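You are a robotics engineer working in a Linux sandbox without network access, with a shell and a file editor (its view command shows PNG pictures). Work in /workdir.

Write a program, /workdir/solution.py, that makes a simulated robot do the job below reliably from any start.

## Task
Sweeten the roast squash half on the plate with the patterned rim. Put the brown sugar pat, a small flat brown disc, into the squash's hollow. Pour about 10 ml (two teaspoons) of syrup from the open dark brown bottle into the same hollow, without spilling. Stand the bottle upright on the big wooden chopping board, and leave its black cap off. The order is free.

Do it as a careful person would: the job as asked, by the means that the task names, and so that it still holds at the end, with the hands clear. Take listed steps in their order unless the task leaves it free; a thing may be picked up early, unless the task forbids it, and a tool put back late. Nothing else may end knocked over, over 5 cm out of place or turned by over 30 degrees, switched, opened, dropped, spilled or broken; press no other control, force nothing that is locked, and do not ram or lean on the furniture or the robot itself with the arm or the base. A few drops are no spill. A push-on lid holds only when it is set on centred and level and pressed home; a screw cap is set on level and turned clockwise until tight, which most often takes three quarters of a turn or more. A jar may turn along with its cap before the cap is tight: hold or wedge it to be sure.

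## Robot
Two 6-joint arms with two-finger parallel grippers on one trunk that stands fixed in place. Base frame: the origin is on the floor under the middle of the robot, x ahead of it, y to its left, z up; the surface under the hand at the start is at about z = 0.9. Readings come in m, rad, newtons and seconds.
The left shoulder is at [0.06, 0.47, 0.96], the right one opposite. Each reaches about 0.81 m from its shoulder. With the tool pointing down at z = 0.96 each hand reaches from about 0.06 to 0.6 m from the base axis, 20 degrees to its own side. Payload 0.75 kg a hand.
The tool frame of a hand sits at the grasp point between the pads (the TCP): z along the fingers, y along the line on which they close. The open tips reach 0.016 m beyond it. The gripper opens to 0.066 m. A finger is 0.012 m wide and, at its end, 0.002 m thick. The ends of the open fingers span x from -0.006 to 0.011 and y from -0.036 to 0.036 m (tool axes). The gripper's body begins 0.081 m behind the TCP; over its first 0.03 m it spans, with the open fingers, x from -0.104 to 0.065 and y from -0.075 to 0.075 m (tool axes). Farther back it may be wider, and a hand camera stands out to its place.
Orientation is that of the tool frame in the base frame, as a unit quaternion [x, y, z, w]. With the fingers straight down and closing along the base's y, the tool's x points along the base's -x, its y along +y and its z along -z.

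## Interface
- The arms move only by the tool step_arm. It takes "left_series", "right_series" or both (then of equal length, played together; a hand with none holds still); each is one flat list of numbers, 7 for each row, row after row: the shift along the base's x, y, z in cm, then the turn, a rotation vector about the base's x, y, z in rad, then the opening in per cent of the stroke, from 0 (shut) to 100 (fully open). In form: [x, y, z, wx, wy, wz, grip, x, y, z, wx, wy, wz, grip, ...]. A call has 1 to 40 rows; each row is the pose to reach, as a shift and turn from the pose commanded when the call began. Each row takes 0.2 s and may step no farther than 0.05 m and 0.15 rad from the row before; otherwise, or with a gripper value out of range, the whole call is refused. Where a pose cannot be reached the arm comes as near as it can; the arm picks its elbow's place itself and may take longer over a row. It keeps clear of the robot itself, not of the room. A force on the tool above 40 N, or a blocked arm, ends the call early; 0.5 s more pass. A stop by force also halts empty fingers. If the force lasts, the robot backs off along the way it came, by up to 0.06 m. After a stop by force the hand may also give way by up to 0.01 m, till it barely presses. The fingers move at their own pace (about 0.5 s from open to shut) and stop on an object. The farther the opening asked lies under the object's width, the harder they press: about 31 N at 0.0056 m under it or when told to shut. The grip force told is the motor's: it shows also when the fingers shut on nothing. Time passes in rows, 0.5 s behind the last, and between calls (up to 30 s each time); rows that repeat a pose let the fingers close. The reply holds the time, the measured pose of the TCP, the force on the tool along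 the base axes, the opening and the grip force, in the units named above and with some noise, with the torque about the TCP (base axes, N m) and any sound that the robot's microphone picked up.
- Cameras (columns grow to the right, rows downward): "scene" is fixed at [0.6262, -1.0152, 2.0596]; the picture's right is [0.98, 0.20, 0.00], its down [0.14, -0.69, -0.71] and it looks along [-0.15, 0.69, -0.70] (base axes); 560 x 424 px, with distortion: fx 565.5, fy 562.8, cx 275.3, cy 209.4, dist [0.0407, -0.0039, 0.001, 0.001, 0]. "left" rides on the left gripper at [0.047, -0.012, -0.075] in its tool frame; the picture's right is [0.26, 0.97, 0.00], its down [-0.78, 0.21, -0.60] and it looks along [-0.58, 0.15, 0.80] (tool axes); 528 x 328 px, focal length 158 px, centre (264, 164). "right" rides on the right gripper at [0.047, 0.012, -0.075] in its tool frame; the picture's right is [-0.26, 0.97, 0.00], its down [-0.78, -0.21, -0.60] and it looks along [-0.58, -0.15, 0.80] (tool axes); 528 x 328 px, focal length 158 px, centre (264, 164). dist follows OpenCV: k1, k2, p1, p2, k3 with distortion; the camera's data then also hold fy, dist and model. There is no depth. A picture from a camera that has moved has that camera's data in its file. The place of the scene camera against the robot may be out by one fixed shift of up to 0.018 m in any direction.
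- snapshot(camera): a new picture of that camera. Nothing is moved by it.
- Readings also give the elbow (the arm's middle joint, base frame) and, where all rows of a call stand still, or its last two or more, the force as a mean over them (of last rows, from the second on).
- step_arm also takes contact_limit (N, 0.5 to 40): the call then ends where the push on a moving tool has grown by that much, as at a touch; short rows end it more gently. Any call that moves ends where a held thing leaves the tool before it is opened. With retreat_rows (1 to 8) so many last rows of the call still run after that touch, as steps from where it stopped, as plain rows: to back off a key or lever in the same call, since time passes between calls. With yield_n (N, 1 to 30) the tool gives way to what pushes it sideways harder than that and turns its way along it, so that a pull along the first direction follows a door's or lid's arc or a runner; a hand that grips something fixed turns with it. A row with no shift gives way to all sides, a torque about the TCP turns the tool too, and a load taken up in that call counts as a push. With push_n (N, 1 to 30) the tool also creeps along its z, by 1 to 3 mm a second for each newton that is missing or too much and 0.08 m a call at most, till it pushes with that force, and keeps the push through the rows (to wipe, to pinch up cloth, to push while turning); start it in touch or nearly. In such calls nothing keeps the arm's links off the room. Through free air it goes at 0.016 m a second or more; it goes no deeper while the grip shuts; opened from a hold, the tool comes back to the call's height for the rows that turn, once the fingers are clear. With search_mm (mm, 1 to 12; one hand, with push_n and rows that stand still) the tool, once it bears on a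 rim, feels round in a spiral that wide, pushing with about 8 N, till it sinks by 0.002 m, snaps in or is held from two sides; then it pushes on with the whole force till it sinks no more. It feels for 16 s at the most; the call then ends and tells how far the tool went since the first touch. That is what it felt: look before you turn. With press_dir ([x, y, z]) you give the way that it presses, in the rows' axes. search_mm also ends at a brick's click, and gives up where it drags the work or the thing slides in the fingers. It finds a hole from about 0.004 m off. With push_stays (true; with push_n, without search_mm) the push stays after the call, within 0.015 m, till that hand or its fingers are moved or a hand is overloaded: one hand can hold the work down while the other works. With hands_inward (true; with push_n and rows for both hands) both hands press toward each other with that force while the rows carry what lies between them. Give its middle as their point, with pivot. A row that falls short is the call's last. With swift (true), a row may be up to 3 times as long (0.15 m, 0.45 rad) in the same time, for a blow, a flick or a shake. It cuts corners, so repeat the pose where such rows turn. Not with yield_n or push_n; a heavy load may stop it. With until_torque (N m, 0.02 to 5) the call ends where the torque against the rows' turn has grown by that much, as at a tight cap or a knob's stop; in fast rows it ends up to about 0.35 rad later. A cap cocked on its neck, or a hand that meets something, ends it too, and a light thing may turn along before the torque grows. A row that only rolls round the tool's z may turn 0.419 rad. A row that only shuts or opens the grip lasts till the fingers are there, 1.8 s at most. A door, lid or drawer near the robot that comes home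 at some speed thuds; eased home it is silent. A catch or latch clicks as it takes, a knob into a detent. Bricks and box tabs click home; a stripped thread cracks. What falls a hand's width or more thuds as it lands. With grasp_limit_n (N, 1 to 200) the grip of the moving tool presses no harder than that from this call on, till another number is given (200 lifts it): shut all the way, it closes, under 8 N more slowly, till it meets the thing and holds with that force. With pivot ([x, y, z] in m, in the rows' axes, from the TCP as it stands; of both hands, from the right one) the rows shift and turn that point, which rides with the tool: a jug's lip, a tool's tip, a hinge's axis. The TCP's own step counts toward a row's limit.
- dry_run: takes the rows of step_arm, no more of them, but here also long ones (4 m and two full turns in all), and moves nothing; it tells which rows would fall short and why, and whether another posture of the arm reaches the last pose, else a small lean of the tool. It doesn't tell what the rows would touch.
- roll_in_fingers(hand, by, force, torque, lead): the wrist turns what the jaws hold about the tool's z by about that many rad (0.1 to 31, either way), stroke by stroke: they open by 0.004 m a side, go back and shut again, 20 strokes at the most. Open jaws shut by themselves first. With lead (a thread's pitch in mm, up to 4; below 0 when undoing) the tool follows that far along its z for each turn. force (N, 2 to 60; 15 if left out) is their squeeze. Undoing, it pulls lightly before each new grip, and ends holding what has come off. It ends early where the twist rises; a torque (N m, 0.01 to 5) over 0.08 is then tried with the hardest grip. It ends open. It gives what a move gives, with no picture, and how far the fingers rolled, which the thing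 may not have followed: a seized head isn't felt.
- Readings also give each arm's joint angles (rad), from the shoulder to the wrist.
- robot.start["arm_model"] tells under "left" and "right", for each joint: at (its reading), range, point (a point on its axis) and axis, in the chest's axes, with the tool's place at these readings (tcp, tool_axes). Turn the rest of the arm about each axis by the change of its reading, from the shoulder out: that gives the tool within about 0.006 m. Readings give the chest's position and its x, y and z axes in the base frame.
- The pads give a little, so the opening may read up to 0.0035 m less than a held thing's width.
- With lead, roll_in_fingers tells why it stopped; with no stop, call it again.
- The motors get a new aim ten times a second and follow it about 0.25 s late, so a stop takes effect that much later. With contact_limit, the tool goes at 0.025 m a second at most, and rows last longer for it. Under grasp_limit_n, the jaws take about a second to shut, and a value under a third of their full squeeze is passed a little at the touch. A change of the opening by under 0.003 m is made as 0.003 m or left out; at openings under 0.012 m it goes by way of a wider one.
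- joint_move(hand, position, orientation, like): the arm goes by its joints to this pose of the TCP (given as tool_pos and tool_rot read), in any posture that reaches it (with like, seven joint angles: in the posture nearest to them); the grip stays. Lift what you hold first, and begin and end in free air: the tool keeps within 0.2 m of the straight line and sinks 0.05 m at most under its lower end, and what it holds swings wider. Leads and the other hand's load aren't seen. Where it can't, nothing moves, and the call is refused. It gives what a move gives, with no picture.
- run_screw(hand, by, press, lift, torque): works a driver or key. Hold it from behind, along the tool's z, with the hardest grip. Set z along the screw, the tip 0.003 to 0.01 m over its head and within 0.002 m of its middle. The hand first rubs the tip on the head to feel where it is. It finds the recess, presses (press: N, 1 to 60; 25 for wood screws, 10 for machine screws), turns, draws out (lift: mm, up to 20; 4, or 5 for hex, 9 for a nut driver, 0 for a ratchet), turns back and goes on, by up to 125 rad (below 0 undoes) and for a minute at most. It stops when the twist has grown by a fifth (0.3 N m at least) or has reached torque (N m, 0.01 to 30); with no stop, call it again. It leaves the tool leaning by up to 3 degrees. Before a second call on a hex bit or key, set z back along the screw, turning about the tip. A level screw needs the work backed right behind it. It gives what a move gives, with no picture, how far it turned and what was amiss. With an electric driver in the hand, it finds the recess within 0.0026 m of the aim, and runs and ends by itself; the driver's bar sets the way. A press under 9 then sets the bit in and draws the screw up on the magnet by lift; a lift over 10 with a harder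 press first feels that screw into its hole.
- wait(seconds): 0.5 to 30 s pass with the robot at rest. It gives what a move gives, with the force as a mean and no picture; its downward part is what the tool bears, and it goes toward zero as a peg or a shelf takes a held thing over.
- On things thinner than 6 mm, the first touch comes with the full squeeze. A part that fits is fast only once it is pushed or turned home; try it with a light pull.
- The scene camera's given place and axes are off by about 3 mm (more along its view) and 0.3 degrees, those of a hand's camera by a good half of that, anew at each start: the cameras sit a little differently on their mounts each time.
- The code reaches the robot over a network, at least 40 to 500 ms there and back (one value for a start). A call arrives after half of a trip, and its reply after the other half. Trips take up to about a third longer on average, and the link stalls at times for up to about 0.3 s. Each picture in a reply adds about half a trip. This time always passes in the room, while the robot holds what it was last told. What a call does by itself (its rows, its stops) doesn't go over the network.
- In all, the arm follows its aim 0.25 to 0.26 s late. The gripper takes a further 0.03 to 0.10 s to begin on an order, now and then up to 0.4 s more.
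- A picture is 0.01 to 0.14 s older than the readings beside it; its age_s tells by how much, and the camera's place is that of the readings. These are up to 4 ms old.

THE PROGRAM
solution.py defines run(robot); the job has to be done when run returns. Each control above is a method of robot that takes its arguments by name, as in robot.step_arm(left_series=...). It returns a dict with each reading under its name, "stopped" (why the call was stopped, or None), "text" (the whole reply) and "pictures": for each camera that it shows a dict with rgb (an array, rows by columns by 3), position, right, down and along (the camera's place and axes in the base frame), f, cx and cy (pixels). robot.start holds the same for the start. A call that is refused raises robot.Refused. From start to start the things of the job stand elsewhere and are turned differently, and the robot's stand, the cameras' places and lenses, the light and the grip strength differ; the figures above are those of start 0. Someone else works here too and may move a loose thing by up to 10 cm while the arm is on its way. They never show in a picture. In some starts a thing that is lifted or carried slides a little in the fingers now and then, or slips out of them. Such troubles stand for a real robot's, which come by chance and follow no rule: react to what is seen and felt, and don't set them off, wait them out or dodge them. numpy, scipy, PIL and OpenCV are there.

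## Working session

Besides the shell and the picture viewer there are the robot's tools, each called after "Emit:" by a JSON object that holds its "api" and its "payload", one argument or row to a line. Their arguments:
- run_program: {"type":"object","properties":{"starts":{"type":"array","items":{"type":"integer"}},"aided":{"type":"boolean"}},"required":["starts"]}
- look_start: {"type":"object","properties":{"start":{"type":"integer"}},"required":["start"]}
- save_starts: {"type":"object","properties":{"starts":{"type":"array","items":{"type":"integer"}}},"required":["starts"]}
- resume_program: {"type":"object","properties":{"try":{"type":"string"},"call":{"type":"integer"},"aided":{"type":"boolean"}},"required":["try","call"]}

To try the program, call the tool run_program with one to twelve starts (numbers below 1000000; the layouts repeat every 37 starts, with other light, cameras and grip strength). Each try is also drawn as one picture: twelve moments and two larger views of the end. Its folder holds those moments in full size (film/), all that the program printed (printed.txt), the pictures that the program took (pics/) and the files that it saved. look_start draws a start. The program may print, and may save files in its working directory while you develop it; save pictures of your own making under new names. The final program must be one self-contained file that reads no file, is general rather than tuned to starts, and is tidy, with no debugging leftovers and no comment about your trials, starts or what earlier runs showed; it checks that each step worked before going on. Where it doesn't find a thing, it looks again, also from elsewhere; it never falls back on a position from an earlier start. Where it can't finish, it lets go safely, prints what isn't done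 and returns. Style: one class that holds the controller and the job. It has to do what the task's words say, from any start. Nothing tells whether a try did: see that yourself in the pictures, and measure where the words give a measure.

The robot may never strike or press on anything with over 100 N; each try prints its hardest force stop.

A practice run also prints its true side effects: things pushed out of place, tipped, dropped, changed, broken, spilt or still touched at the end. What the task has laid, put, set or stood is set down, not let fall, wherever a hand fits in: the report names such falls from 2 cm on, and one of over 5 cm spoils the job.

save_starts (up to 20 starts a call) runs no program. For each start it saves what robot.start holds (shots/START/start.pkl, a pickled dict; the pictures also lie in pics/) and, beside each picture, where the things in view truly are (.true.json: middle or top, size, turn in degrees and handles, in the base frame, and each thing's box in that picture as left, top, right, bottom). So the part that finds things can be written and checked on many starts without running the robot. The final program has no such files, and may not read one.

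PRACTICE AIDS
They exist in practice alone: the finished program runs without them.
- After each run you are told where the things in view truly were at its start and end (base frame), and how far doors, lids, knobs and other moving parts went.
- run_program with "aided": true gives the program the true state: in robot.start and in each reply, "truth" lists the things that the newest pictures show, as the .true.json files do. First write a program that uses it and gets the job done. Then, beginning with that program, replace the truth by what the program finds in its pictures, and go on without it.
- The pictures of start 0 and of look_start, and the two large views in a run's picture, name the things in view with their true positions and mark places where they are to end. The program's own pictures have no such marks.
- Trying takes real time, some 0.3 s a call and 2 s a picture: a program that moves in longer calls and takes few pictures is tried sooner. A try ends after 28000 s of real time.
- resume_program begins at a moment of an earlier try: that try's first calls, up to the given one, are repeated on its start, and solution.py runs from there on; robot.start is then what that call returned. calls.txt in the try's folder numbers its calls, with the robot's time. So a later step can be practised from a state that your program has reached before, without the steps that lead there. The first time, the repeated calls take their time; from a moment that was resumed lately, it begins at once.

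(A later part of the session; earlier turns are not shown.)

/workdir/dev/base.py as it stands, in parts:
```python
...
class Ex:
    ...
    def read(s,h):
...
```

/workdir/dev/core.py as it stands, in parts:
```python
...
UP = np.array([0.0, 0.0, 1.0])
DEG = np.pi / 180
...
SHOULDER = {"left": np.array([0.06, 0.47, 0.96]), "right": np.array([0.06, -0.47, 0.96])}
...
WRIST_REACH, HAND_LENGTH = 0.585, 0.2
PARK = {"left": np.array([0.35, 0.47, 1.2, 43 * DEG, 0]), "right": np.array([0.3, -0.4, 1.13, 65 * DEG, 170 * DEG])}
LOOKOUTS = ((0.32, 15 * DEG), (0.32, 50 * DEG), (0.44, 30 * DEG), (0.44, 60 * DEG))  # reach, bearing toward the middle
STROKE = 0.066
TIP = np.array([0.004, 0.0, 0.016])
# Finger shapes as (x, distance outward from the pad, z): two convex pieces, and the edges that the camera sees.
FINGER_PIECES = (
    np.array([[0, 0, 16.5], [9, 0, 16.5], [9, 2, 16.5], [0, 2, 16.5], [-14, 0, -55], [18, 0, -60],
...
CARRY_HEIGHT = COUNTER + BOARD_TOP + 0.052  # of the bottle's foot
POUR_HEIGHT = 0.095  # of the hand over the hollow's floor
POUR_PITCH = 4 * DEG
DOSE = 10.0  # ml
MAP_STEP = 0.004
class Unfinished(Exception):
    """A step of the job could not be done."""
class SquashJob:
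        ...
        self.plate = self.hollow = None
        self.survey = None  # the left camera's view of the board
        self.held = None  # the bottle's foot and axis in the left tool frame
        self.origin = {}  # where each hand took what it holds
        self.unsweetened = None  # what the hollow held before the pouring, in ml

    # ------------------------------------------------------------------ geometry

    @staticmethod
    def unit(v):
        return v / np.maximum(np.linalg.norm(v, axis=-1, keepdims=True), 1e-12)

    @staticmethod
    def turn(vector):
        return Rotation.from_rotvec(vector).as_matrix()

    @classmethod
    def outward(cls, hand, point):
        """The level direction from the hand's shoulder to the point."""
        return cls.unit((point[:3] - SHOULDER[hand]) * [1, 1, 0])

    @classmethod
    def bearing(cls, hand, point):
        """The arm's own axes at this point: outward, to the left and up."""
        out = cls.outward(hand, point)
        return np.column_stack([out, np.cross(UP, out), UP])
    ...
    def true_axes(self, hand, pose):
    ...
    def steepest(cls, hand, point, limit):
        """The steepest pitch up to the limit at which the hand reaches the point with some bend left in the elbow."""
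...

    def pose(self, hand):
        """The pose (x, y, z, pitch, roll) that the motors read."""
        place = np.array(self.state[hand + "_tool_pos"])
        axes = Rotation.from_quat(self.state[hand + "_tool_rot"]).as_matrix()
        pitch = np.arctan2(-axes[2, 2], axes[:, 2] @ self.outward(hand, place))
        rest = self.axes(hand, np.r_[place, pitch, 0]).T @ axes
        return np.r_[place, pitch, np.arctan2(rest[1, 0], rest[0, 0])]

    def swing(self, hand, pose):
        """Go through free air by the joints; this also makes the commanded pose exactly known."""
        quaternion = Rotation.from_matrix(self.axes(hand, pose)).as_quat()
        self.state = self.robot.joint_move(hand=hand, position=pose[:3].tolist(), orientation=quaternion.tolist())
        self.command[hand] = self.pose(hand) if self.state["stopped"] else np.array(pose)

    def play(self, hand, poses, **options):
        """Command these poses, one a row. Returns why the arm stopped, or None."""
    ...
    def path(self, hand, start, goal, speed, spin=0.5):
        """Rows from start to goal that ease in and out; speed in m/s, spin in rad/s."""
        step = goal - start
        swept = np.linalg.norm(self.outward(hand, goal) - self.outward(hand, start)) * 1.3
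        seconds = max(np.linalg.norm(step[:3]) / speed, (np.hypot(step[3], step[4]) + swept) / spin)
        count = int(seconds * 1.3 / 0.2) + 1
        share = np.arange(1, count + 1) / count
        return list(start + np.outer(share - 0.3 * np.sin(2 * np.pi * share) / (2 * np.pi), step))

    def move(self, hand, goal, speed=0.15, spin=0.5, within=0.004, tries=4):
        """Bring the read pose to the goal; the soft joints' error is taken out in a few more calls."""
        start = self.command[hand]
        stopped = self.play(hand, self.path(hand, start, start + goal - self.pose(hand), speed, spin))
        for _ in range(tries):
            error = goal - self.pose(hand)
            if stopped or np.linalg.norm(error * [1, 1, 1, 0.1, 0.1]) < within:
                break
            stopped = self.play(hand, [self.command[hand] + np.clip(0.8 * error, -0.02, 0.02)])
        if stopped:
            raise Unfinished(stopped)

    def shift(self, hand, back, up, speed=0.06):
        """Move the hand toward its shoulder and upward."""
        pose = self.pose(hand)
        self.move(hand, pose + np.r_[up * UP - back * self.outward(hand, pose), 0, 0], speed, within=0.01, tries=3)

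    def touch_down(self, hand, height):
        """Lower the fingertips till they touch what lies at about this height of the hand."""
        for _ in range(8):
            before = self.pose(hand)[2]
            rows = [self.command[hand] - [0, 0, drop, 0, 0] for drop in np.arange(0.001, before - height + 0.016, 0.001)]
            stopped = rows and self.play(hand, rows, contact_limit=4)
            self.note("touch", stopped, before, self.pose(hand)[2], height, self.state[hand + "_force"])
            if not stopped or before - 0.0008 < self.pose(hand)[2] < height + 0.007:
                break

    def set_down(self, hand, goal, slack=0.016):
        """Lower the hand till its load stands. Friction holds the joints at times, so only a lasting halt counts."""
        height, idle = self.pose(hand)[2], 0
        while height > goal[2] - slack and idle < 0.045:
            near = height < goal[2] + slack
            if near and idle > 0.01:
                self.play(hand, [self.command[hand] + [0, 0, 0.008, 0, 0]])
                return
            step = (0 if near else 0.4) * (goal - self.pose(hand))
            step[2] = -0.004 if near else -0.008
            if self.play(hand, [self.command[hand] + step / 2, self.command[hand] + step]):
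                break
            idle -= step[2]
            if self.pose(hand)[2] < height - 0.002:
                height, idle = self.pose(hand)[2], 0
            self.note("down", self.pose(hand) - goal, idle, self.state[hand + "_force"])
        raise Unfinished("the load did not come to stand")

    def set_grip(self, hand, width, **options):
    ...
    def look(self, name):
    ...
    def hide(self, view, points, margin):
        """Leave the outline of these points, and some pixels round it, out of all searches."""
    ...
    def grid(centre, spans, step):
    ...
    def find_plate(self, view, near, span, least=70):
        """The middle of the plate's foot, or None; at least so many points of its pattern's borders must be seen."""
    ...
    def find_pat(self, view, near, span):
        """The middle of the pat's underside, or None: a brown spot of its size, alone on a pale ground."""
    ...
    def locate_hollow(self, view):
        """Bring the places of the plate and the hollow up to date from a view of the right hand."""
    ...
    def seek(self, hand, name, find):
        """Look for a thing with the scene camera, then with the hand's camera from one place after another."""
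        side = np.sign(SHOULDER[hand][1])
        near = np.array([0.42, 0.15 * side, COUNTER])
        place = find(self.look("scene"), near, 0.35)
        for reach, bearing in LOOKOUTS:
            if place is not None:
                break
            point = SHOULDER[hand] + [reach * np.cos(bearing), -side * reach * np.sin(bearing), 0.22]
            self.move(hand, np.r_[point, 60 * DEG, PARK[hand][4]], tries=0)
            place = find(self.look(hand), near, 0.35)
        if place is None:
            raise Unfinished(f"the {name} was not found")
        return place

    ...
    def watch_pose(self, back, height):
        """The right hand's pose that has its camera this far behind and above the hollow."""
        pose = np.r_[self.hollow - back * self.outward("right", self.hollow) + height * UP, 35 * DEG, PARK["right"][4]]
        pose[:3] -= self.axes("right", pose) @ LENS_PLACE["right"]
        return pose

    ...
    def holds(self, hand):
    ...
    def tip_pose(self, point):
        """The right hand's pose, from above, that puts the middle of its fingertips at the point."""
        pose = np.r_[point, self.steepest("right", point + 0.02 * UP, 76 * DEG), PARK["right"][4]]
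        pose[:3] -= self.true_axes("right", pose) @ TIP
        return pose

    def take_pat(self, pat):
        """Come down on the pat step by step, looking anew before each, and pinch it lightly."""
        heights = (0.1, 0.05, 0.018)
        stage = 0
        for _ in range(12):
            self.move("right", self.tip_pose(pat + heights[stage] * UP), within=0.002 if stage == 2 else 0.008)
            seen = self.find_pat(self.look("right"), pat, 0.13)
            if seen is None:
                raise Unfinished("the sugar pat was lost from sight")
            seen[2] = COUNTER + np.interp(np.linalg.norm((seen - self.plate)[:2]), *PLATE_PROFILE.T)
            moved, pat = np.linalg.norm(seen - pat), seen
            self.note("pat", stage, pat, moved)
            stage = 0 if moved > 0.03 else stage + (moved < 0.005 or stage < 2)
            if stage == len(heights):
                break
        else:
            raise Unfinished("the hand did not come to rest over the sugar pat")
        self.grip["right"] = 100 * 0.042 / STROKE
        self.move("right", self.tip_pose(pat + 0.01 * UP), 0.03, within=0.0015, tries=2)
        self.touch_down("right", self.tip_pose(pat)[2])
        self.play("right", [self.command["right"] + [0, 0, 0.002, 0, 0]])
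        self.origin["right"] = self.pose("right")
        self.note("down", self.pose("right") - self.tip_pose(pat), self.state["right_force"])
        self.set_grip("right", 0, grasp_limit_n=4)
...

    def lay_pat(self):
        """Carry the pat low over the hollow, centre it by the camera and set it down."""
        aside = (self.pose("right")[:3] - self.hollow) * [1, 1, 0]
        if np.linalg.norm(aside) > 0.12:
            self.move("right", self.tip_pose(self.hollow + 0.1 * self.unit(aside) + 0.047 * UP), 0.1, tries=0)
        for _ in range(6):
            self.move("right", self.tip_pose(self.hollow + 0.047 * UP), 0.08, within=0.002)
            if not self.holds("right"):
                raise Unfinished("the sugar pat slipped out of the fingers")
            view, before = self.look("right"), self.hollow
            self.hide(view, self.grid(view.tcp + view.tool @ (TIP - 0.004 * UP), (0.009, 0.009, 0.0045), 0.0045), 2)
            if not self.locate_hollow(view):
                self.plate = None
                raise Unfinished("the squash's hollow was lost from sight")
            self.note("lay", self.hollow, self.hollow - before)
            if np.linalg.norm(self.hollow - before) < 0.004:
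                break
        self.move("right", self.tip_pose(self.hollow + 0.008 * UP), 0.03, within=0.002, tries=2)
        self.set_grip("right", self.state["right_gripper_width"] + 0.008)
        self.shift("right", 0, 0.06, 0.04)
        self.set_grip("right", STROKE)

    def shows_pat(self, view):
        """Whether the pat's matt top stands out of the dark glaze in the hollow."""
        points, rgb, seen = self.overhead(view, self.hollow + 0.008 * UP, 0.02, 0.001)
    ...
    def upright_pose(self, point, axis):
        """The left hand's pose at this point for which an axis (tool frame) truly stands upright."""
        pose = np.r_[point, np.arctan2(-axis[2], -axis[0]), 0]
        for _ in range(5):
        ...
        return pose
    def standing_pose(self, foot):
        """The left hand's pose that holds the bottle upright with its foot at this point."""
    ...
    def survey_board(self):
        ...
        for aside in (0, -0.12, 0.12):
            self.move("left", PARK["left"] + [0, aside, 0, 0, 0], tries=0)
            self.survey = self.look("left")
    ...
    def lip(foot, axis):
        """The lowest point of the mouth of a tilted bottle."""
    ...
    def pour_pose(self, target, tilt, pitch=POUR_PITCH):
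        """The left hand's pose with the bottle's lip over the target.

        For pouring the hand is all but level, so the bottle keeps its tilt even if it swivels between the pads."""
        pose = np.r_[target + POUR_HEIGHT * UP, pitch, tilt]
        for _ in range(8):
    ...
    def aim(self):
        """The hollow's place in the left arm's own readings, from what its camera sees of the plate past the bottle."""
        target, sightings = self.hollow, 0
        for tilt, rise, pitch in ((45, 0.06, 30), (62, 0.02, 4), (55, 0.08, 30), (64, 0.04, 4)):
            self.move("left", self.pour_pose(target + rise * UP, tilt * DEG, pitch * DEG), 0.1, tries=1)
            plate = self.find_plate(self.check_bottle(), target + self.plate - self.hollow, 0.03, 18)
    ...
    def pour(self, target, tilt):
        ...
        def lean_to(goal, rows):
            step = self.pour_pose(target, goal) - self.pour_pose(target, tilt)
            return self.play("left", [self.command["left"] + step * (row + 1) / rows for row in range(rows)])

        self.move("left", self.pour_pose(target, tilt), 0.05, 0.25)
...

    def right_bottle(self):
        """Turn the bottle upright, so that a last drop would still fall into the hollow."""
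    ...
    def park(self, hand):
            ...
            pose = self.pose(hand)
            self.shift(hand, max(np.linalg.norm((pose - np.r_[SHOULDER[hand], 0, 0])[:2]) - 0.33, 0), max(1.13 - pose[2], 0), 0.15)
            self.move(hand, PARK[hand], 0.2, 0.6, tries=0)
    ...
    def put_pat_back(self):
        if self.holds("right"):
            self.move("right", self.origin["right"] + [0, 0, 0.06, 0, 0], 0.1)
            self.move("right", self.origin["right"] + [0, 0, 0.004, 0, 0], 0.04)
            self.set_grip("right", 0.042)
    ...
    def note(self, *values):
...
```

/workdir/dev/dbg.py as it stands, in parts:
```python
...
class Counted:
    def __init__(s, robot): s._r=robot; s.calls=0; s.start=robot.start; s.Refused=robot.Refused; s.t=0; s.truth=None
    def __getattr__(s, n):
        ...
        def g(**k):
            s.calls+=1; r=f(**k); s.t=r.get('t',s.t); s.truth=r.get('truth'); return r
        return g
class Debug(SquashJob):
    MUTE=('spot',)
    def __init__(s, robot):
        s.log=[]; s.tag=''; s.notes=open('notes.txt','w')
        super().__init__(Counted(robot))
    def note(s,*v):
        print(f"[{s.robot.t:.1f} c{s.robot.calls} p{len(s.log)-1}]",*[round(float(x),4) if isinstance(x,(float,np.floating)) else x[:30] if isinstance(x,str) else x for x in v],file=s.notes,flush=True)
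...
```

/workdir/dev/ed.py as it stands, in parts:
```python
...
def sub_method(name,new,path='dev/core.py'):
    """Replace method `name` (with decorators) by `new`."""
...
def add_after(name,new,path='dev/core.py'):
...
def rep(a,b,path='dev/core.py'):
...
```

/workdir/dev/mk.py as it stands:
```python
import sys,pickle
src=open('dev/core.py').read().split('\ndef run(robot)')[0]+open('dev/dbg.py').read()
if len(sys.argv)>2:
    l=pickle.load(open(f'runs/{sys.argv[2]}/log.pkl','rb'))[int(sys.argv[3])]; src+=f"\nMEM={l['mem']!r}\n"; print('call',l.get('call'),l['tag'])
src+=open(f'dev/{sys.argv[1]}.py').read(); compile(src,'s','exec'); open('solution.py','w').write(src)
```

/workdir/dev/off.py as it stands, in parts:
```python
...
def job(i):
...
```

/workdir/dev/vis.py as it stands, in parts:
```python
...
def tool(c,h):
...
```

View /workdir/dev/m0.png

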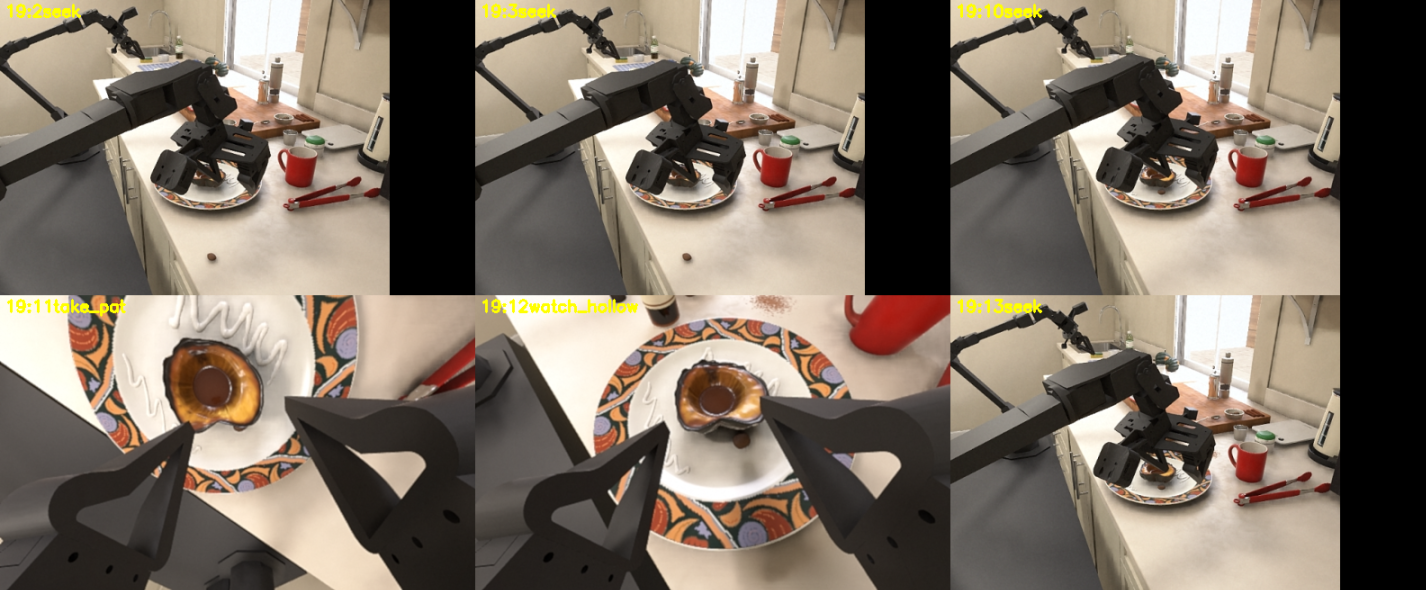

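```bash
cd /workdir; cp dev/core.py dev/core_v3.py; cat > dev/e30.py <<'E'
import sys; sys.path.insert(0,'dev')
from ed import *
rep('''PARK = {"left": np.array([0.35, 0.47, 1.2, 43 * DEG, 0]), "right": np.array([0.3, -0.4, 1.13, 65 * DEG, 170 * DEG])}''',
    '''PARK = {"left": np.array([0.35, 0.47, 1.2, 43 * DEG, 0, 0]), "right": np.array([0.3, -0.4, 1.13, 65 * DEG, 170 * DEG, 0])}''')
rep('''TIP = np.array([0.004, 0.0, 0.016])
''','''TIP = np.array([0.004, 0.0, 0.016])
PAD = np.array([0.004, 0.0, 0.012])  # where the fingers meet a flat thing
''')
rep('''POUR_HEIGHT = 0.095  # of the hand over the hollow's floor
POUR_PITCH = 4 * DEG
''','''POUR_HEIGHT = 0.122  # of the hand over the hollow's floor; the gripper's rail then clears the squash
POUR_PITCH, POUR_SIDE = 4 * DEG, 15 * DEG
''')
sub_method('axes','''
    @staticmethod
    def posed(point, pitch=0.0, roll=0.0, side=0.0):
        """A hand's pose, or a change of it: the fingers pitch down, and turn aside out of the arm's upright plane."""
        return np.r_[point, pitch, roll, side]

    @classmethod
    def axes(cls, hand, pose):
        return cls.bearing(hand, pose) @ Rotation.from_euler("YXZ", [np.pi / 2 + pose[3], -pose[5], pose[4]]).as_matrix()
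''')
sub_method('pose','''
    def pose(self, hand):
        """The pose that the motors read."""
        place = np.array(self.state[hand + "_tool_pos"])
        axes = Rotation.from_quat(self.state[hand + "_tool_rot"]).as_matrix()
        pitch, side, roll = Rotation.from_matrix(self.bearing(hand, place).T @ axes).as_euler("YXZ")
        return self.posed(place, (pitch + np.pi / 2) % (2 * np.pi) - np.pi, roll, -side)

    def miss(self, hand, goal):
        """What the command must gain to bring the read pose to the goal.

        The turn aside is only commanded: a nearly straight wrist would whirl to correct it."""
        return np.r_[(goal - self.pose(hand))[:5], goal[5] - self.command[hand][5]]
''')
rep("(np.hypot(step[3], step[4]) + swept) / spin","(np.linalg.norm(step[3:5]) + abs(step[5]) + swept) / spin")
sub_method('move','''
    def move(self, hand, goal, speed=0.15, spin=0.5, within=0.004, tries=4):
        """Bring the read pose to the goal; the soft joints' error is taken out in a few more calls."""
        start = self.command[hand]
        stopped = self.play(hand, self.path(hand, start, start + self.miss(hand, goal), speed, spin))
        for _ in range(tries):
            miss = self.miss(hand, goal)
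            if stopped or np.linalg.norm(miss * [1, 1, 1, 0.1, 0.1, 0]) < within:
                break
            stopped = self.nudge(hand, np.clip(0.8 * miss, -0.02, 0.02))
        if stopped:
            raise Unfinished(stopped)

    def nudge(self, hand, step, rows=1, **options):
        """Change the commanded pose by this step, evenly over some rows. Returns why the arm stopped, or None."""
        return self.play(hand, [self.command[hand] + step * (row + 1) / rows for row in range(rows)], **options)
''')
sub_method('shift','''
    def shift(self, hand, back, up, speed=0.06):
        """Move the hand toward its shoulder and upward."""
        pose = np.r_[self.pose(hand)[:5], self.command[hand][5]]
        self.move(hand, pose + self.posed(up * UP - back * self.outward(hand, pose)), speed, within=0.01, tries=3)
''')
sub_method('touch_down','''
    def touch_down(self, hand, height):
        """Lower the fingertips till they touch what lies at about this height of the hand, then ease off."""
        for _ in range(8):
            before = self.pose(hand)[2]
            rows = max(int((before - height + 0.016) / 0.001), 0)
            stopped = self.nudge(hand, self.posed(-0.001 * rows * UP), rows, contact_limit=4)
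            self.note("touch", stopped, before, self.pose(hand)[2], height, self.state[hand + "_force"])
            if not stopped or before - 0.0008 < self.pose(hand)[2] < height + 0.007:
                break
        self.nudge(hand, self.posed(0.002 * UP))
''')
rep("self.play(hand, [self.command[hand] + [0, 0, 0.008, 0, 0]])","self.nudge(hand, self.posed(0.008 * UP))")
rep("step = (0 if near else 0.4) * (goal - self.pose(hand))","step = (0 if near else 0.4) * self.miss(hand, goal)")
rep("if self.play(hand, [self.command[hand] + step / 2, self.command[hand] + step]):","if self.nudge(hand, step, 2):")
rep("self.move(hand, np.r_[point, 60 * DEG, PARK[hand][4]], tries=0)","self.move(hand, self.posed(point, 60 * DEG, PARK[hand][4]), tries=0)")
rep('''pose = np.r_[self.hollow - back * self.outward("right", self.hollow) + height * UP, 35 * DEG, PARK["right"][4]]''',
    '''pose = self.posed(self.hollow - back * self.outward("right", self.hollow) + height * UP, 35 * DEG, PARK["right"][4])''')
rep('''pose = np.r_[point, self.steepest("right", point + 0.02 * UP, 76 * DEG), PARK["right"][4]]
        pose[:3] -= self.true_axes("right", pose) @ TIP''','''pose = self.posed(point, self.steepest("right", point + 0.02 * UP, 76 * DEG), PARK["right"][4])
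        pose[:3] -= self.true_axes("right", pose) @ TIP''')
rep('''        self.play("right", [self.command["right"] + [0, 0, 0.002, 0, 0]])
        self.origin["right"] = self.pose("right")
''','''        self.straddle_pat(pat)
        self.origin["right"] = self.pose("right")
''')
add_after('take_pat','''
    def straddle_pat(self, pat):
        """Slide the open fingertips till the pat's widest part lies between them, or it would squirt out of the grip."""
        for _ in range(6):
            view = self.look("right")
            seen = self.find_pat(view, np.r_[pat[:2], (view.tcp + view.tool @ TIP)[2] - 0.002], 0.02)
            if seen is None:
                break
            miss = (seen - view.tcp - view.tool @ PAD) * [1, 1, 0]
            self.note("straddle", miss @ view.tool, self.pose("right")[2], self.state["right_force"])
            if abs(miss @ view.tool[:, 0]) < 0.001 and abs(miss @ view.tool[:, 1]) < 0.003:
                break
            self.nudge("right", self.posed(miss))
''')
sub_method('lay_pat','''
    def lay_pat(self):
        """Carry the pat low to the squash's near side, centre it over the hollow by the camera and set it down."""
        out = self.outward("right", self.hollow)
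        if np.linalg.norm((self.pose("right")[:3] - self.hollow)[:2]) > 0.11:
            self.move("right", self.tip_pose(self.hollow - 0.1 * out + 0.03 * UP), 0.1, tries=0)
            self.move("right", self.tip_pose(self.hollow - 0.075 * out + 0.044 * UP), 0.1, within=0.006, tries=2)
        for _ in range(6):
            if not self.holds("right"):
                raise Unfinished("the sugar pat slipped out of the fingers")
            self.move("right", self.tip_pose(self.hollow + 0.044 * UP), 0.08, within=0.003)
            view, before = self.look("right"), self.hollow
            self.hide(view, self.grid(view.tcp + view.tool @ PAD, (0.009, 0.009, 0.0045), 0.0045), 2)
            if not self.locate_hollow(view) and self.find_plate(view, self.plate, 0.02) is None:
                self.plate = None
                raise Unfinished("the squash was lost from sight")
            self.note("lay", self.hollow, self.hollow - before)
            if np.linalg.norm(self.hollow - before) < 0.008:
                break
        self.move("right", self.tip_pose(self.hollow + 0.008 * UP), 0.03, within=0.002, tries=2)
        self.set_grip("right", self.state["right_gripper_width"] + 0.008)
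        self.shift("right", 0, 0.06, 0.04)
        self.set_grip("right", STROKE)
''')
rep("pose = np.r_[point, np.arctan2(-axis[2], -axis[0]), 0]","pose = self.posed(point, np.arctan2(-axis[2], -axis[0]))")
rep("PARK[\"left\"] + [0, aside, 0, 0, 0]","PARK[\"left\"] + self.posed([0, aside, 0])")
rep('''pose = np.r_[target + POUR_HEIGHT * UP, pitch, tilt]''','''pose = self.posed(target + POUR_HEIGHT * UP, pitch, tilt, POUR_SIDE)''')
rep('''        For pouring the hand is all but level, so the bottle keeps its tilt even if it swivels between the pads."""''',
'''        For pouring the hand is all but level, so the bottle keeps its tilt even if it swivels between the pads. It is
        turned aside, which shortens the reach and keeps the wrist bent."""''')
rep('''        target, sightings = self.hollow, 0
        for tilt, rise, pitch in ((45, 0.06, 30), (62, 0.02, 4), (55, 0.08, 30), (64, 0.04, 4)):''',
'''        target, sightings = self.hollow, 0
        self.raise_bottle()
        for tilt, rise, pitch in ((45, 0.04, 30), (62, 0.01, 4), (55, 0.06, 30), (64, 0.03, 4)):''')
rep('''            step = self.pour_pose(target, goal) - self.pour_pose(target, tilt)
            return self.play("left", [self.command["left"] + step * (row + 1) / rows for row in range(rows)])
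''','''            return self.nudge("left", self.pour_pose(target, goal) - self.pour_pose(target, tilt), rows)
''')
sub_method('right_bottle','''
    def raise_bottle(self):
        """Hold the bottle upright, high and near the shoulder; there the wrist is bent downward and free to turn aside."""
        foot = SHOULDER["left"] + 0.45 * self.outward("left", self.pose("left")) + 0.1 * UP
        self.move("left", self.standing_pose(foot), 0.1, tries=0)

    def right_bottle(self):
        """Turn the bottle upright, so that a last drop would still fall into the hollow."""
        pose = self.pose("left")
        axes = self.true_axes("left", pose)
        foot, axis = pose[:3] + axes @ self.held.foot, axes @ self.held.axis
        if np.arccos(axis[2]) > 50 * DEG:
            below = np.r_[self.lip(foot, axis)[:2], self.hollow[2] + 0.02]
            self.move("left", self.pour_pose(below, 45 * DEG, 20 * DEG), 0.05, 0.3, tries=0)
        self.raise_bottle()
''')
rep('''self.origin["right"] + [0, 0, 0.06, 0, 0]''','''self.origin["right"] + self.posed(0.045 * UP)''')
rep('''self.origin["right"] + [0, 0, 0.004, 0, 0]''','''self.origin["right"] + self.posed(0.004 * UP)''')
rep('''(pose - np.r_[SHOULDER[hand], 0, 0])[:2]''','''pose[:2] - SHOULDER[hand][:2]''')
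rep('''self.origin["right"] = self.pose("right")
''','''self.origin["right"] = np.r_[self.pose("right")[:5], 0]
''')
E
python3 dev/e30.py; python3 - <<'E'
s=open('/workdir/dev/dbg.py').read()
s=s.replace("s.calls=0; s.start","s.calls=0; s.f=open('moves.txt','w'); s.start")
s=s.replace("s.truth=r.get('truth'); return r","""s.truth=r.get('truth')
            if n!='snapshot':
                h='left' if 'left_series' in k or k.get('hand')=='left' else 'right'
                print(s.calls,round(s.t,1),n,h[0],sys._getframe(2).f_code.co_name,len(k.get(h+'_series',[]))//7,np.round(r[h+'_tool_pos'],3),r[h+'_force'],np.round(np.delete(r[h+'_joint angles'],2),2),r[h+'_gripper_width'],r['stopped'] or '',file=s.f,flush=True)
            return r""")
open('/workdir/dev/dbg.py','w').write(s)
E
python3 - <<'E'
import sys; sys.path.insert(0,'/workdir/dev')
import os; os.chdir('/workdir')
from off import *
import core_v3
J,s,T=job(3)
print(J.pose('left'),J.pose('right'))
for p in ([.4,.1,1,.5,1.2],[.3,-.3,1,1.3,2.9]):
    print(np.abs(core_v3.SquashJob.axes('left',np.array(p))-J.axes('left',np.r_[p,0])).max())
q=np.array([.4,.1,1,.07,1.2,.3]); A=J.axes('left',q); J.state=dict(J.state); J.state['left_tool_pos']=q[:3]; J.state['left_tool_rot']=Rotation.from_matrix(A).as_quat(); print(J.pose('left'),A[:,2],J.outward('left',q))
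E
sed -i "s/    def note(s,\*v):/    def note(s,*v):\n        if v[0] in s.MUTE: return/" dev/dbg.py; python3 dev/mk.py full
```

```text
[ 0.2698      0.1078      1.1457      1.58245688 -1.04378194 -0.00016799] [ 0.2617     -0.1241      1.1457      1.58144976  1.0428921  -0.00158183]
2.220446049250313e-16
3.3306690738754696e-16
[0.4  0.1  1.   0.07 1.2  0.3 ] [ 0.86242144 -0.50176138 -0.06681895] [ 0.67662529 -0.73632752  0.        ]
```

Emit:
{"api": "run_program", "payload": {
  "starts": [3,12,19],
  "aided": true
}}

```text
start 3: the program ran to its end; ended at 171 s after 158 calls; force stops 0; side effects: none; picture: runs/030_start3/film.png
truly, at the start (base frame, m): brown sugar pat middle [0.259, -0.376, 0.905], turned -138.0 degrees; squash top [0.41, -0.15, 0.919], turned -90.0 degrees; maple syrup bottle middle [0.378, 0.108, 0.975], turned 90.0 degrees; roast squash half middle [0.406, -0.157, 0.927], turned -90.0 degrees; butcher block board middle [0.782, 0.398, 0.919], turned 85.0 degrees; patterned plate middle [0.41, -0.15, 0.913], turned -90.0 degrees; syrup bottle cap middle [0.45, 0.2, 0.909], turned -90.0 degrees; sign card middle [0.595, 0.271, 0.938], turned 84.0 degrees
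truly, at the end (base frame, m): squash top [0.41, -0.15, 0.919], turned -90.0 degrees; maple syrup bottle middle [0.709, 0.194, 1.013], turned 118.0 degrees; roast squash half middle [0.406, -0.157, 0.927], turned -90.0 degrees; butcher block board middle [0.782, 0.398, 0.919], turned 85.0 degrees; pepper mill plunger middle [0.587, 0.428, 1.13], slid to -0.0 (shut 0.0, open 0.016); pepper mill barrel middle [0.587, 0.428, 1.064], turned 85.0 degrees; mill crank middle [0.628, 0.394, 1.061], turned to 0.0 degrees (shut 0.0, open 360.0); steel pepper mill middle [0.587, 0.428, 0.982], turned 85.0 degrees; patterned plate middle [0.41, -0.15, 0.913], turned -90.0 degrees; mill hatch middle [0.65, 0.399, 1.016], turned to 0.0 degrees (shut 0.0, open 40.0); chrome crank mill middle [0.647, 0.423, 0.995], turned 7.0 degrees; syrup bottle cap middle [0.45, 0.2, 0.909], turned -90.0 degrees; sign card middle [0.595, 0.271, 0.938], turned 84.0 degrees; cinnamon stick middle [0.65, 0.665, 0.942], turned 89.0 degrees; tongs middle [0.686, -0.32, 0.915], turned 0.0 degrees
truly, parts that move: pepper mill plunger slides from 0 (shut) to 16 (open) mm: -0 at the start, -0 to -0 on the way, -0 at the end; mill crank turns from 0 (shut) to 360 (open) degrees: 0 at the start, 0 to 0 on the way, 0 at the end; mill hatch turns from 0 (shut) to 40 (open) degrees: 0 at the start, 0 to 0 on the way, 0 at the end; top baking cabinet drawer slides from 0 (shut) to 475 (open) mm: 0 at the start, 0 to 0 on the way, 0 at the end; second baking cabinet drawer slides from 0 (shut) to 475 (open) mm: 0 at the start, 0 to 0 on the way, 0 at the end; dial turns from 0 (shut) to 355 (open) degrees: 0 at the start, 0 to 0 on the way, 0 at the end; kitchen scale tare button slides from 0 (shut) to 2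 (open) mm: -0 at the start, -0 to -0 on the way, -0 at the end

start 12: the program ran to its end; ended at 224 s after 177 calls; force stops 0; side effects: none; picture: runs/030_start12/film.png
truly, at the start (base frame, m): brown sugar pat middle [0.284, -0.262, 0.905], turned 104.0 degrees; squash top [0.41, -0.05, 0.919], turned -90.0 degrees; maple syrup bottle middle [0.432, 0.229, 0.975], turned -173.0 degrees; roast squash half middle [0.406, -0.057, 0.927], turned -90.0 degrees; butcher block board middle [0.803, 0.495, 0.919], turned 4.0 degrees; syrup bottle cap middle [0.45, 0.3, 0.909], turned -90.0 degrees; patterned plate middle [0.41, -0.05, 0.913], turned -90.0 degrees; top baking cabinet drawer middle [0.477, -0.42, 0.779], slid to 0.0 (shut 0.0, open 0.475)
truly, at the end (base frame, m): squash top [0.41, -0.05, 0.919], turned -90.0 degrees; maple syrup bottle middle [0.568, 0.437, 1.013], turned -145.0 degrees; roast squash half middle [0.406, -0.057, 0.927], turned -90.0 degrees; butcher block board middle [0.803, 0.495, 0.919], turned 4.0 degrees; syrup bottle cap middle [0.45, 0.3, 0.909], turned -90.0 degrees; top baking cabinet drawer middle [0.477, -0.42, 0.779], slid to 0.0 (shut 0.0, open 0.475); patterned plate middle [0.41, -0.05, 0.913], turned -90.0 degrees; sign card middle [0.649, 0.661, 0.938], turned 3.0 degrees
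truly, parts that move: top baking cabinet drawer slides from 0 (shut) to 475 (open) mm: 0 at the start, 0 to 0 on the way, 0 at the end; dial turns from 0 (shut) to 355 (open) degrees: 0 at the start, 0 to 0 on the way, 0 at the end; kitchen scale tare button slides from 0 (shut) to 2 (open) mm: -0 at the start, -0 to -0 on the way, -0 at the end; kettle switch turns from 0 (shut) to 14 (open) degrees: 0 at the start, 0 to 0 on the way, 0 at the end; mill hatch turns from 0 (shut) to 40 (open) degrees: 0 at the start, 0 to 0 on the way, 0 at the end; mill crank turns from 0 (shut) to 360 (open) degrees: 0 at the start, 0 to 0 on the way, 0 at the end; pepper mill plunger slides from 0 (shut) to 16 (open) mm: -0 at the start, -0 to -0 on the way, -0 at the end

start 19: the program ran to its end; ended at 242 s after 184 calls; force stops 0; side effects: none; picture: runs/030_start19/film.png
truly, at the start (base frame, m): brown sugar pat middle [0.303, -0.321, 0.905], turned 86.0 degrees; squash top [0.41, -0.05, 0.919], turned -90.0 degrees; maple syrup bottle middle [0.478, 0.167, 0.975], turned 85.0 degrees; roast squash half middle [0.406, -0.057, 0.927], turned -90.0 degrees; butcher block board middle [0.774, 0.483, 0.919], turned -90.0 degrees; patterned plate middle [0.41, -0.05, 0.913], turned -90.0 degrees; syrup bottle cap middle [0.45, 0.3, 0.909], turned -90.0 degrees; steel vanilla cup middle [0.615, 0.232, 0.953], turned -90.0 degrees; mug middle [0.66, -0.11, 0.947], turned 110.0 degrees
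truly, at the end (base frame, m): squash top [0.409, -0.05, 0.919], turned -89.0 degrees; maple syrup bottle middle [0.693, 0.458, 1.013], turned 124.0 degrees; roast squash half middle [0.405, -0.057, 0.927], turned -89.0 degrees; butcher block board middle [0.774, 0.483, 0.919], turned -90.0 degrees; spice grater middle [0.577, 0.575, 0.947], turned -93.0 degrees; cinnamon stick middle [0.603, 0.387, 0.942], turned -148.0 degrees; top baking cabinet drawer middle [0.477, -0.42, 0.779], slid to 0.0 (shut 0.0, open 0.475); patterned plate middle [0.41, -0.05, 0.913], turned -90.0 degrees
truly, parts that move: top baking cabinet drawer slides from 0 (shut) to 475 (open) mm: 0 at the start, 0 to 0 on the way, 0 at the end; second baking cabinet drawer slides from 0 (shut) to 475 (open) mm: 0 at the start, 0 to 0 on the way, 0 at the end; dial turns from 0 (shut) to 355 (open) degrees: 0 at the start, 0 to 0 on the way, 0 at the end; kitchen scale tare button slides from 0 (shut) to 2 (open) mm: -0 at the start, -0 to -0 on the way, -0 at the end; mill crank turns from 0 (shut) to 360 (open) degrees: 0 at the start, 0 to 0 on the way, 0 at the end; pepper mill plunger slides from 0 (shut) to 16 (open) mm: -0 at the start, -0 to -0 on the way, -0 at the end
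```

```bash
cd /workdir; python3 dev/rp.py 030; grep -h -E "straddle|\] lay" runs/030_start*/notes.txt | cut -c1-140; awk '$4=="l"' runs/030_start3/moves.txt | sed -n '14,32p;48,64p' | cut -c1-150; python3 dev/show.py 3 1 030_start3:lay_pat,check_bottle,add_syrup
```

```text
== runs/030_start3 
  pour 87.7:0.7 88.2:1.7 88.7:2.9 89.2:4.0 89.7:5.6 90.2:6.7 90.7:8.8 | noise [-0.72] => ['11.0385']
  shut ['0.0168 5.0'] patspot ['1.8465'] spot ['[0.712 0.198 0.938] 0.0759 0.1436 0.7065'] stands ['[0.7162 0.1999 0.9308] [0.712 0.198 0.938]']
  lip-hollow [  3.  -0. 119.] tilt 91 90.8 lean [2.8 0.3 0. ] aim ['[ 0.0091 -0.0001 -0.0098', '[ 0.0094 -0.0018 -0.0031']
  down 11 [-0.0022 -0.0001 0.0062 -0.0301 0.0009 0.0028] 0.012 [27.0, -9.6, 2.7]
== runs/030_start12 
  pour 89.2:1.4 89.7:2.0 90.2:3.6 90.7:5.6 91.2:7.5 | noise [-0.2] => ['9.2878']
  shut ['0.0184 4.0'] patspot ['1.8421'] spot ['[0.572 0.446 0.938] 0.0815 0.1466 0.5126'] stands ['[0.5729 0.4352 0.9291] [0.572 0.446 0.938]']
  lip-hollow [  4.  -6. 121.] tilt 91 91.3 lean [-2.8 -0.4  0. ] aim ['[ 0.0192 -0.0021 0.0005', '[ 0.0221 -0.0094 0.0174']
  down 13 [ 0.0023 -0.001 -0.005 -0.0236 -0.0031 -0.0003] 0.012 [0.5, -2.4, 10.5]
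== runs/030_start19 
  pour 89.2:0.5 89.7:1.4 90.2:2.8 90.7:4.3 91.2:6.5 88.7:8.1 89.2:8.1 89.7:8.0 90.2:8.5 90.7:9.1 | noise [-0.77] => ['8.1001', '10.3886']
  shut ['0.0186 3.8'] patspot ['1.9627'] spot ['[0.696 0.47  0.938] 0.104 0.1752 0.636'] stands ['[0.6974 0.4633 0.9342] [0.696 0.47  0.938]']
  lip-hollow [  6.   1. 123.] tilt 91 90.7 lean [ 0.9 -0.3  0. ] aim ['[ 0.0076 0.0061 -0.0035', '[0.0183 0.0109 0.0001']
  down 12 [ 0.0016 0.0004 0.0006 -0.0257 -0.0109 -0.0028] 0.012 [3.1, 0.1, 8.1]
[28.2 c19 p8] straddle [ 0.0018 -0.0005  0.0006] 0.9131 [2.2, 1.7, -3.0]
[29.7 c21 p9] straddle [ 0.002  -0.0005  0.0006] 0.9132 [-3.3, -4.6, -3.1]
[31.1 c23 p10] straddle [ 0.0009 -0.0002  0.0003] 0.9142 [-8.2, -8.7, -3.5]
[42.9 c29 p11] lay [ 0.4124 -0.0556  0.9142] [ 0.0031 -0.0129  0.003 ]
[46.9 c33 p12] lay [ 0.4114 -0.0544  0.9136] [-0.0011  0.0012 -0.0006]
[31.1 c20 p9] straddle [ 0.0028 -0.0004  0.0007] 0.9161 [-0.4, 0.0, -4.9]
[32.8 c22 p10] straddle [0.0015 0.0003 0.0004] 0.9184 [-7.3, -5.6, -1.9]
[34.3 c24 p11] straddle [0.001  0.0002 0.0003] 0.9181 [-9.9, -5.8, -1.7]
[35.8 c26 p12] straddle [-0.0001 -0.     -0.    ] 0.9175 [-10.3, -6.5, -0.7]
[49.3 c33 p13] lay [ 0.4101 -0.0518  0.9185] [-0.0013 -0.0023 -0.0001]
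[21.8 c17 p8] straddle [0.0041 0.0008 0.0009] 0.9164 [-0.4, -2.5, -6.8]
[22.7 c19 p9] straddle [0.0016 0.0009 0.0003] 0.9176 [-8.8, -5.6, -2.1]
[23.6 c21 p10] straddle [0.     0.0002 0.    ] 0.9174 [-11.1, -4.1, -1.5]
[34.4 c27 p11] lay [ 0.4076 -0.1458  0.9188] [ 0.0013 -0.0063 -0.0043]
58 74.0 step_arm l move 9 [0.374 0.128 1.112] [2.6, -2.8, -13.4] [ 0.83 -0.22  2.01  0.    0.24  0.09] 0.0524 
59 77.8 step_arm l move 16 [ 0.467 -0.093  1.095] [-13.1, 25.8, -9.7] [ 1.04  0.64  0.86 -0.6   0.67 -0.09] 0.0524 
60 78.6 step_arm l nudge 1 [ 0.468 -0.096  1.087] [-12.9, 26.8, -10.8] [ 1.04  0.67  0.83 -0.59  0.69 -0.12] 0.0524 
62 82.6 step_arm l move 8 [ 0.505 -0.121  1.044] [-10.0, 14.4, 2.6] [ 1.02  0.8   0.99 -1.94  0.39  1.  ] 0.0524 
63 83.4 step_arm l nudge 1 [ 0.507 -0.12   1.045] [-2.3, 3.8, 0.9] [ 1.02  0.8   0.99 -1.96  0.39  1.01] 0.0524 
65 86.3 step_arm l move 3 [ 0.509 -0.117  1.045] [-1.1, 2.5, 0.8] [ 1.01  0.81  0.99 -1.98  0.4   0.96] 0.0524 
67 87.3 step_arm l nudge 1 [ 0.51  -0.117  1.045] [-2.8, 5.8, 3.0] [ 1.01  0.81  0.99 -1.98  0.4   0.93] 0.0524 
69 88.3 step_arm l nudge 1 [ 0.512 -0.115  1.045] [0.7, 0.3, 0.3] [ 1.01  0.81  0.99 -1.98  0.4   0.88] 0.0524 
71 89.2 step_arm l nudge 1 [ 0.513 -0.114  1.044] [2.4, -3.6, -0.1] [ 1.01  0.81  1.   -1.98  0.4   0.85] 0.0524 
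73 90.2 step_arm l nudge 1 [ 0.512 -0.115  1.042] [3.0, -5.1, 0.8] [ 1.01  0.81  1.   -2.01  0.4   0.83] 0.0524 
75 91.2 step_arm l nudge 1 [ 0.513 -0.114  1.041] [-1.9, 3.2, 0.6] [ 1.01  0.81  1.   -2.    0.41  0.78] 0.0524 
77 92.3 step_arm l nudge 1 [ 0.513 -0.114  1.04 ] [2.4, -4.2, -0.8] [ 1.01  0.81  1.01 -2.01  0.41  0.76] 0.0524 
79 93.5 step_arm l nudge 1 [ 0.513 -0.113  1.038] [-1.0, 0.5, -1.0] [ 1.01  0.81  1.01 -1.99  0.41  0.71] 0.0524 
81 94.5 step_arm l nudge 1 [ 0.513 -0.113  1.038] [4.2, -7.6, -1.3] [ 1.01  0.81  1.01 -2.    0.41  0.7 ] 0.0524 
83 95.4 step_arm l nudge 1 [ 0.514 -0.112  1.038] [-0.8, -1.3, -2.0] [ 1.    0.81  1.01 -2.    0.4   0.69] 0.0524 
85 96.4 step_arm l nudge 1 [ 0.514 -0.113  1.038] [-0.3, -1.7, -0.8] [ 1.    0.81  1.01 -2.02  0.4   0.68] 0.0524 
87 97.5 step_arm l nudge 1 [ 0.514 -0.112  1.038] [-0.6, 2.0, 0.0] [ 1.    0.81  1.01 -2.    0.41  0.66] 0.0524 
89 98.5 step_arm l nudge 1 [ 0.514 -0.112  1.037] [0.1, 0.8, -1.3] [ 1.    0.81  1.01 -2.    0.41  0.65] 0.0524 
91 99.5 step_arm l nudge 1 [ 0.514 -0.112  1.037] [-2.0, 3.3, -0.4] [ 1.    0.81  1.01 -2.    0.4   0.64] 0.0524 
123 115.5 step_arm l nudge 3 [ 0.515 -0.112  1.035] [-0.1, 1.5, -2.3] [ 1.    0.81  1.01 -1.99  0.41  0.7 ] 0.0524 
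129 127.7 step_arm l move 16 [ 0.494 -0.117  1.039] [0.7, 1.4, -11.3] [ 1.03  0.79  0.84 -0.83  0.49  0.11] 0.0524 
130 132.1 step_arm l move 19 [0.33  0.102 1.145] [8.5, -13.8, -0.5] [ 0.94 -0.26  1.93  0.01  0.37  0.04] 0.0515 
132 134.5 step_arm l move 7 [0.286 0.163 1.044] [7.9, -12.0, -1.5] [ 0.93 -0.43  2.4   0.08  0.09 -0.03] 0.0507 
133 137.5 step_arm l move 12 [0.41  0.323 1.046] [-11.3, 4.1, -4.4] [ 0.4  -0.43  2.4   0.01  0.09  0.04] 0.0507 
135 143.7 step_arm l move 22 [0.726 0.197 1.034] [-30.4, 13.6, -8.7] [ 0.39  0.79  0.71 -0.    0.66  0.1 ] 0.0507 
136 144.5 step_arm l nudge 1 [0.725 0.196 1.033] [-16.0, 6.6, -7.0] [0.39 0.8  0.7  0.   0.68 0.09] 0.0507 
137 145.3 step_arm l nudge 1 [0.724 0.196 1.027] [25.1, -10.5, 1.8] [0.39 0.8  0.72 0.01 0.67 0.09] 0.0507 
138 146.1 step_arm l nudge 1 [0.723 0.195 1.026] [6.1, -2.0, -7.8] [0.39 0.8  0.72 0.   0.68 0.09] 0.0507 
139 146.8 step_arm l nudge 1 [0.722 0.195 1.032] [11.9, -4.2, -7.2] [0.39 0.79 0.72 0.   0.68 0.09] 0.0507 
141 149.2 step_arm l nudge 2 [0.722 0.195 1.03 ] [35.6, -13.6, 0.0] [0.39 0.75 0.83 0.   0.56 0.1 ] 0.0507 
142 150.2 step_arm l nudge 2 [0.722 0.194 1.02 ] [34.4, -13.7, -0.8] [ 0.4   0.74  0.88 -0.01  0.49  0.1 ] 0.0507 
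143 151.2 step_arm l nudge 2 [0.721 0.195 1.013] [32.8, -13.5, -1.4] [ 0.4   0.74  0.93 -0.01  0.44  0.11] 0.0507 
144 152.2 step_arm l nudge 2 [0.72  0.194 1.008] [29.8, -12.1, -1.3] [ 0.4   0.73  0.96 -0.01  0.39  0.11] 0.0507 
145 153.2 step_arm l nudge 2 [0.721 0.194 1.004] [27.3, -11.7, -1.2] [ 0.4   0.73  0.99 -0.01  0.36  0.11] 0.0507 
146 154.2 step_arm l nudge 2 [0.72  0.194 1.   ] [25.4, -11.2, -1.3] [ 0.4   0.73  1.   -0.01  0.35  0.11] 0.0507 
147 155.2 step_arm l nudge 2 [0.72  0.194 0.997] [20.0, -7.7, -3.0] [ 0.4   0.73  1.01 -0.01  0.33  0.11] 0.0507 
```

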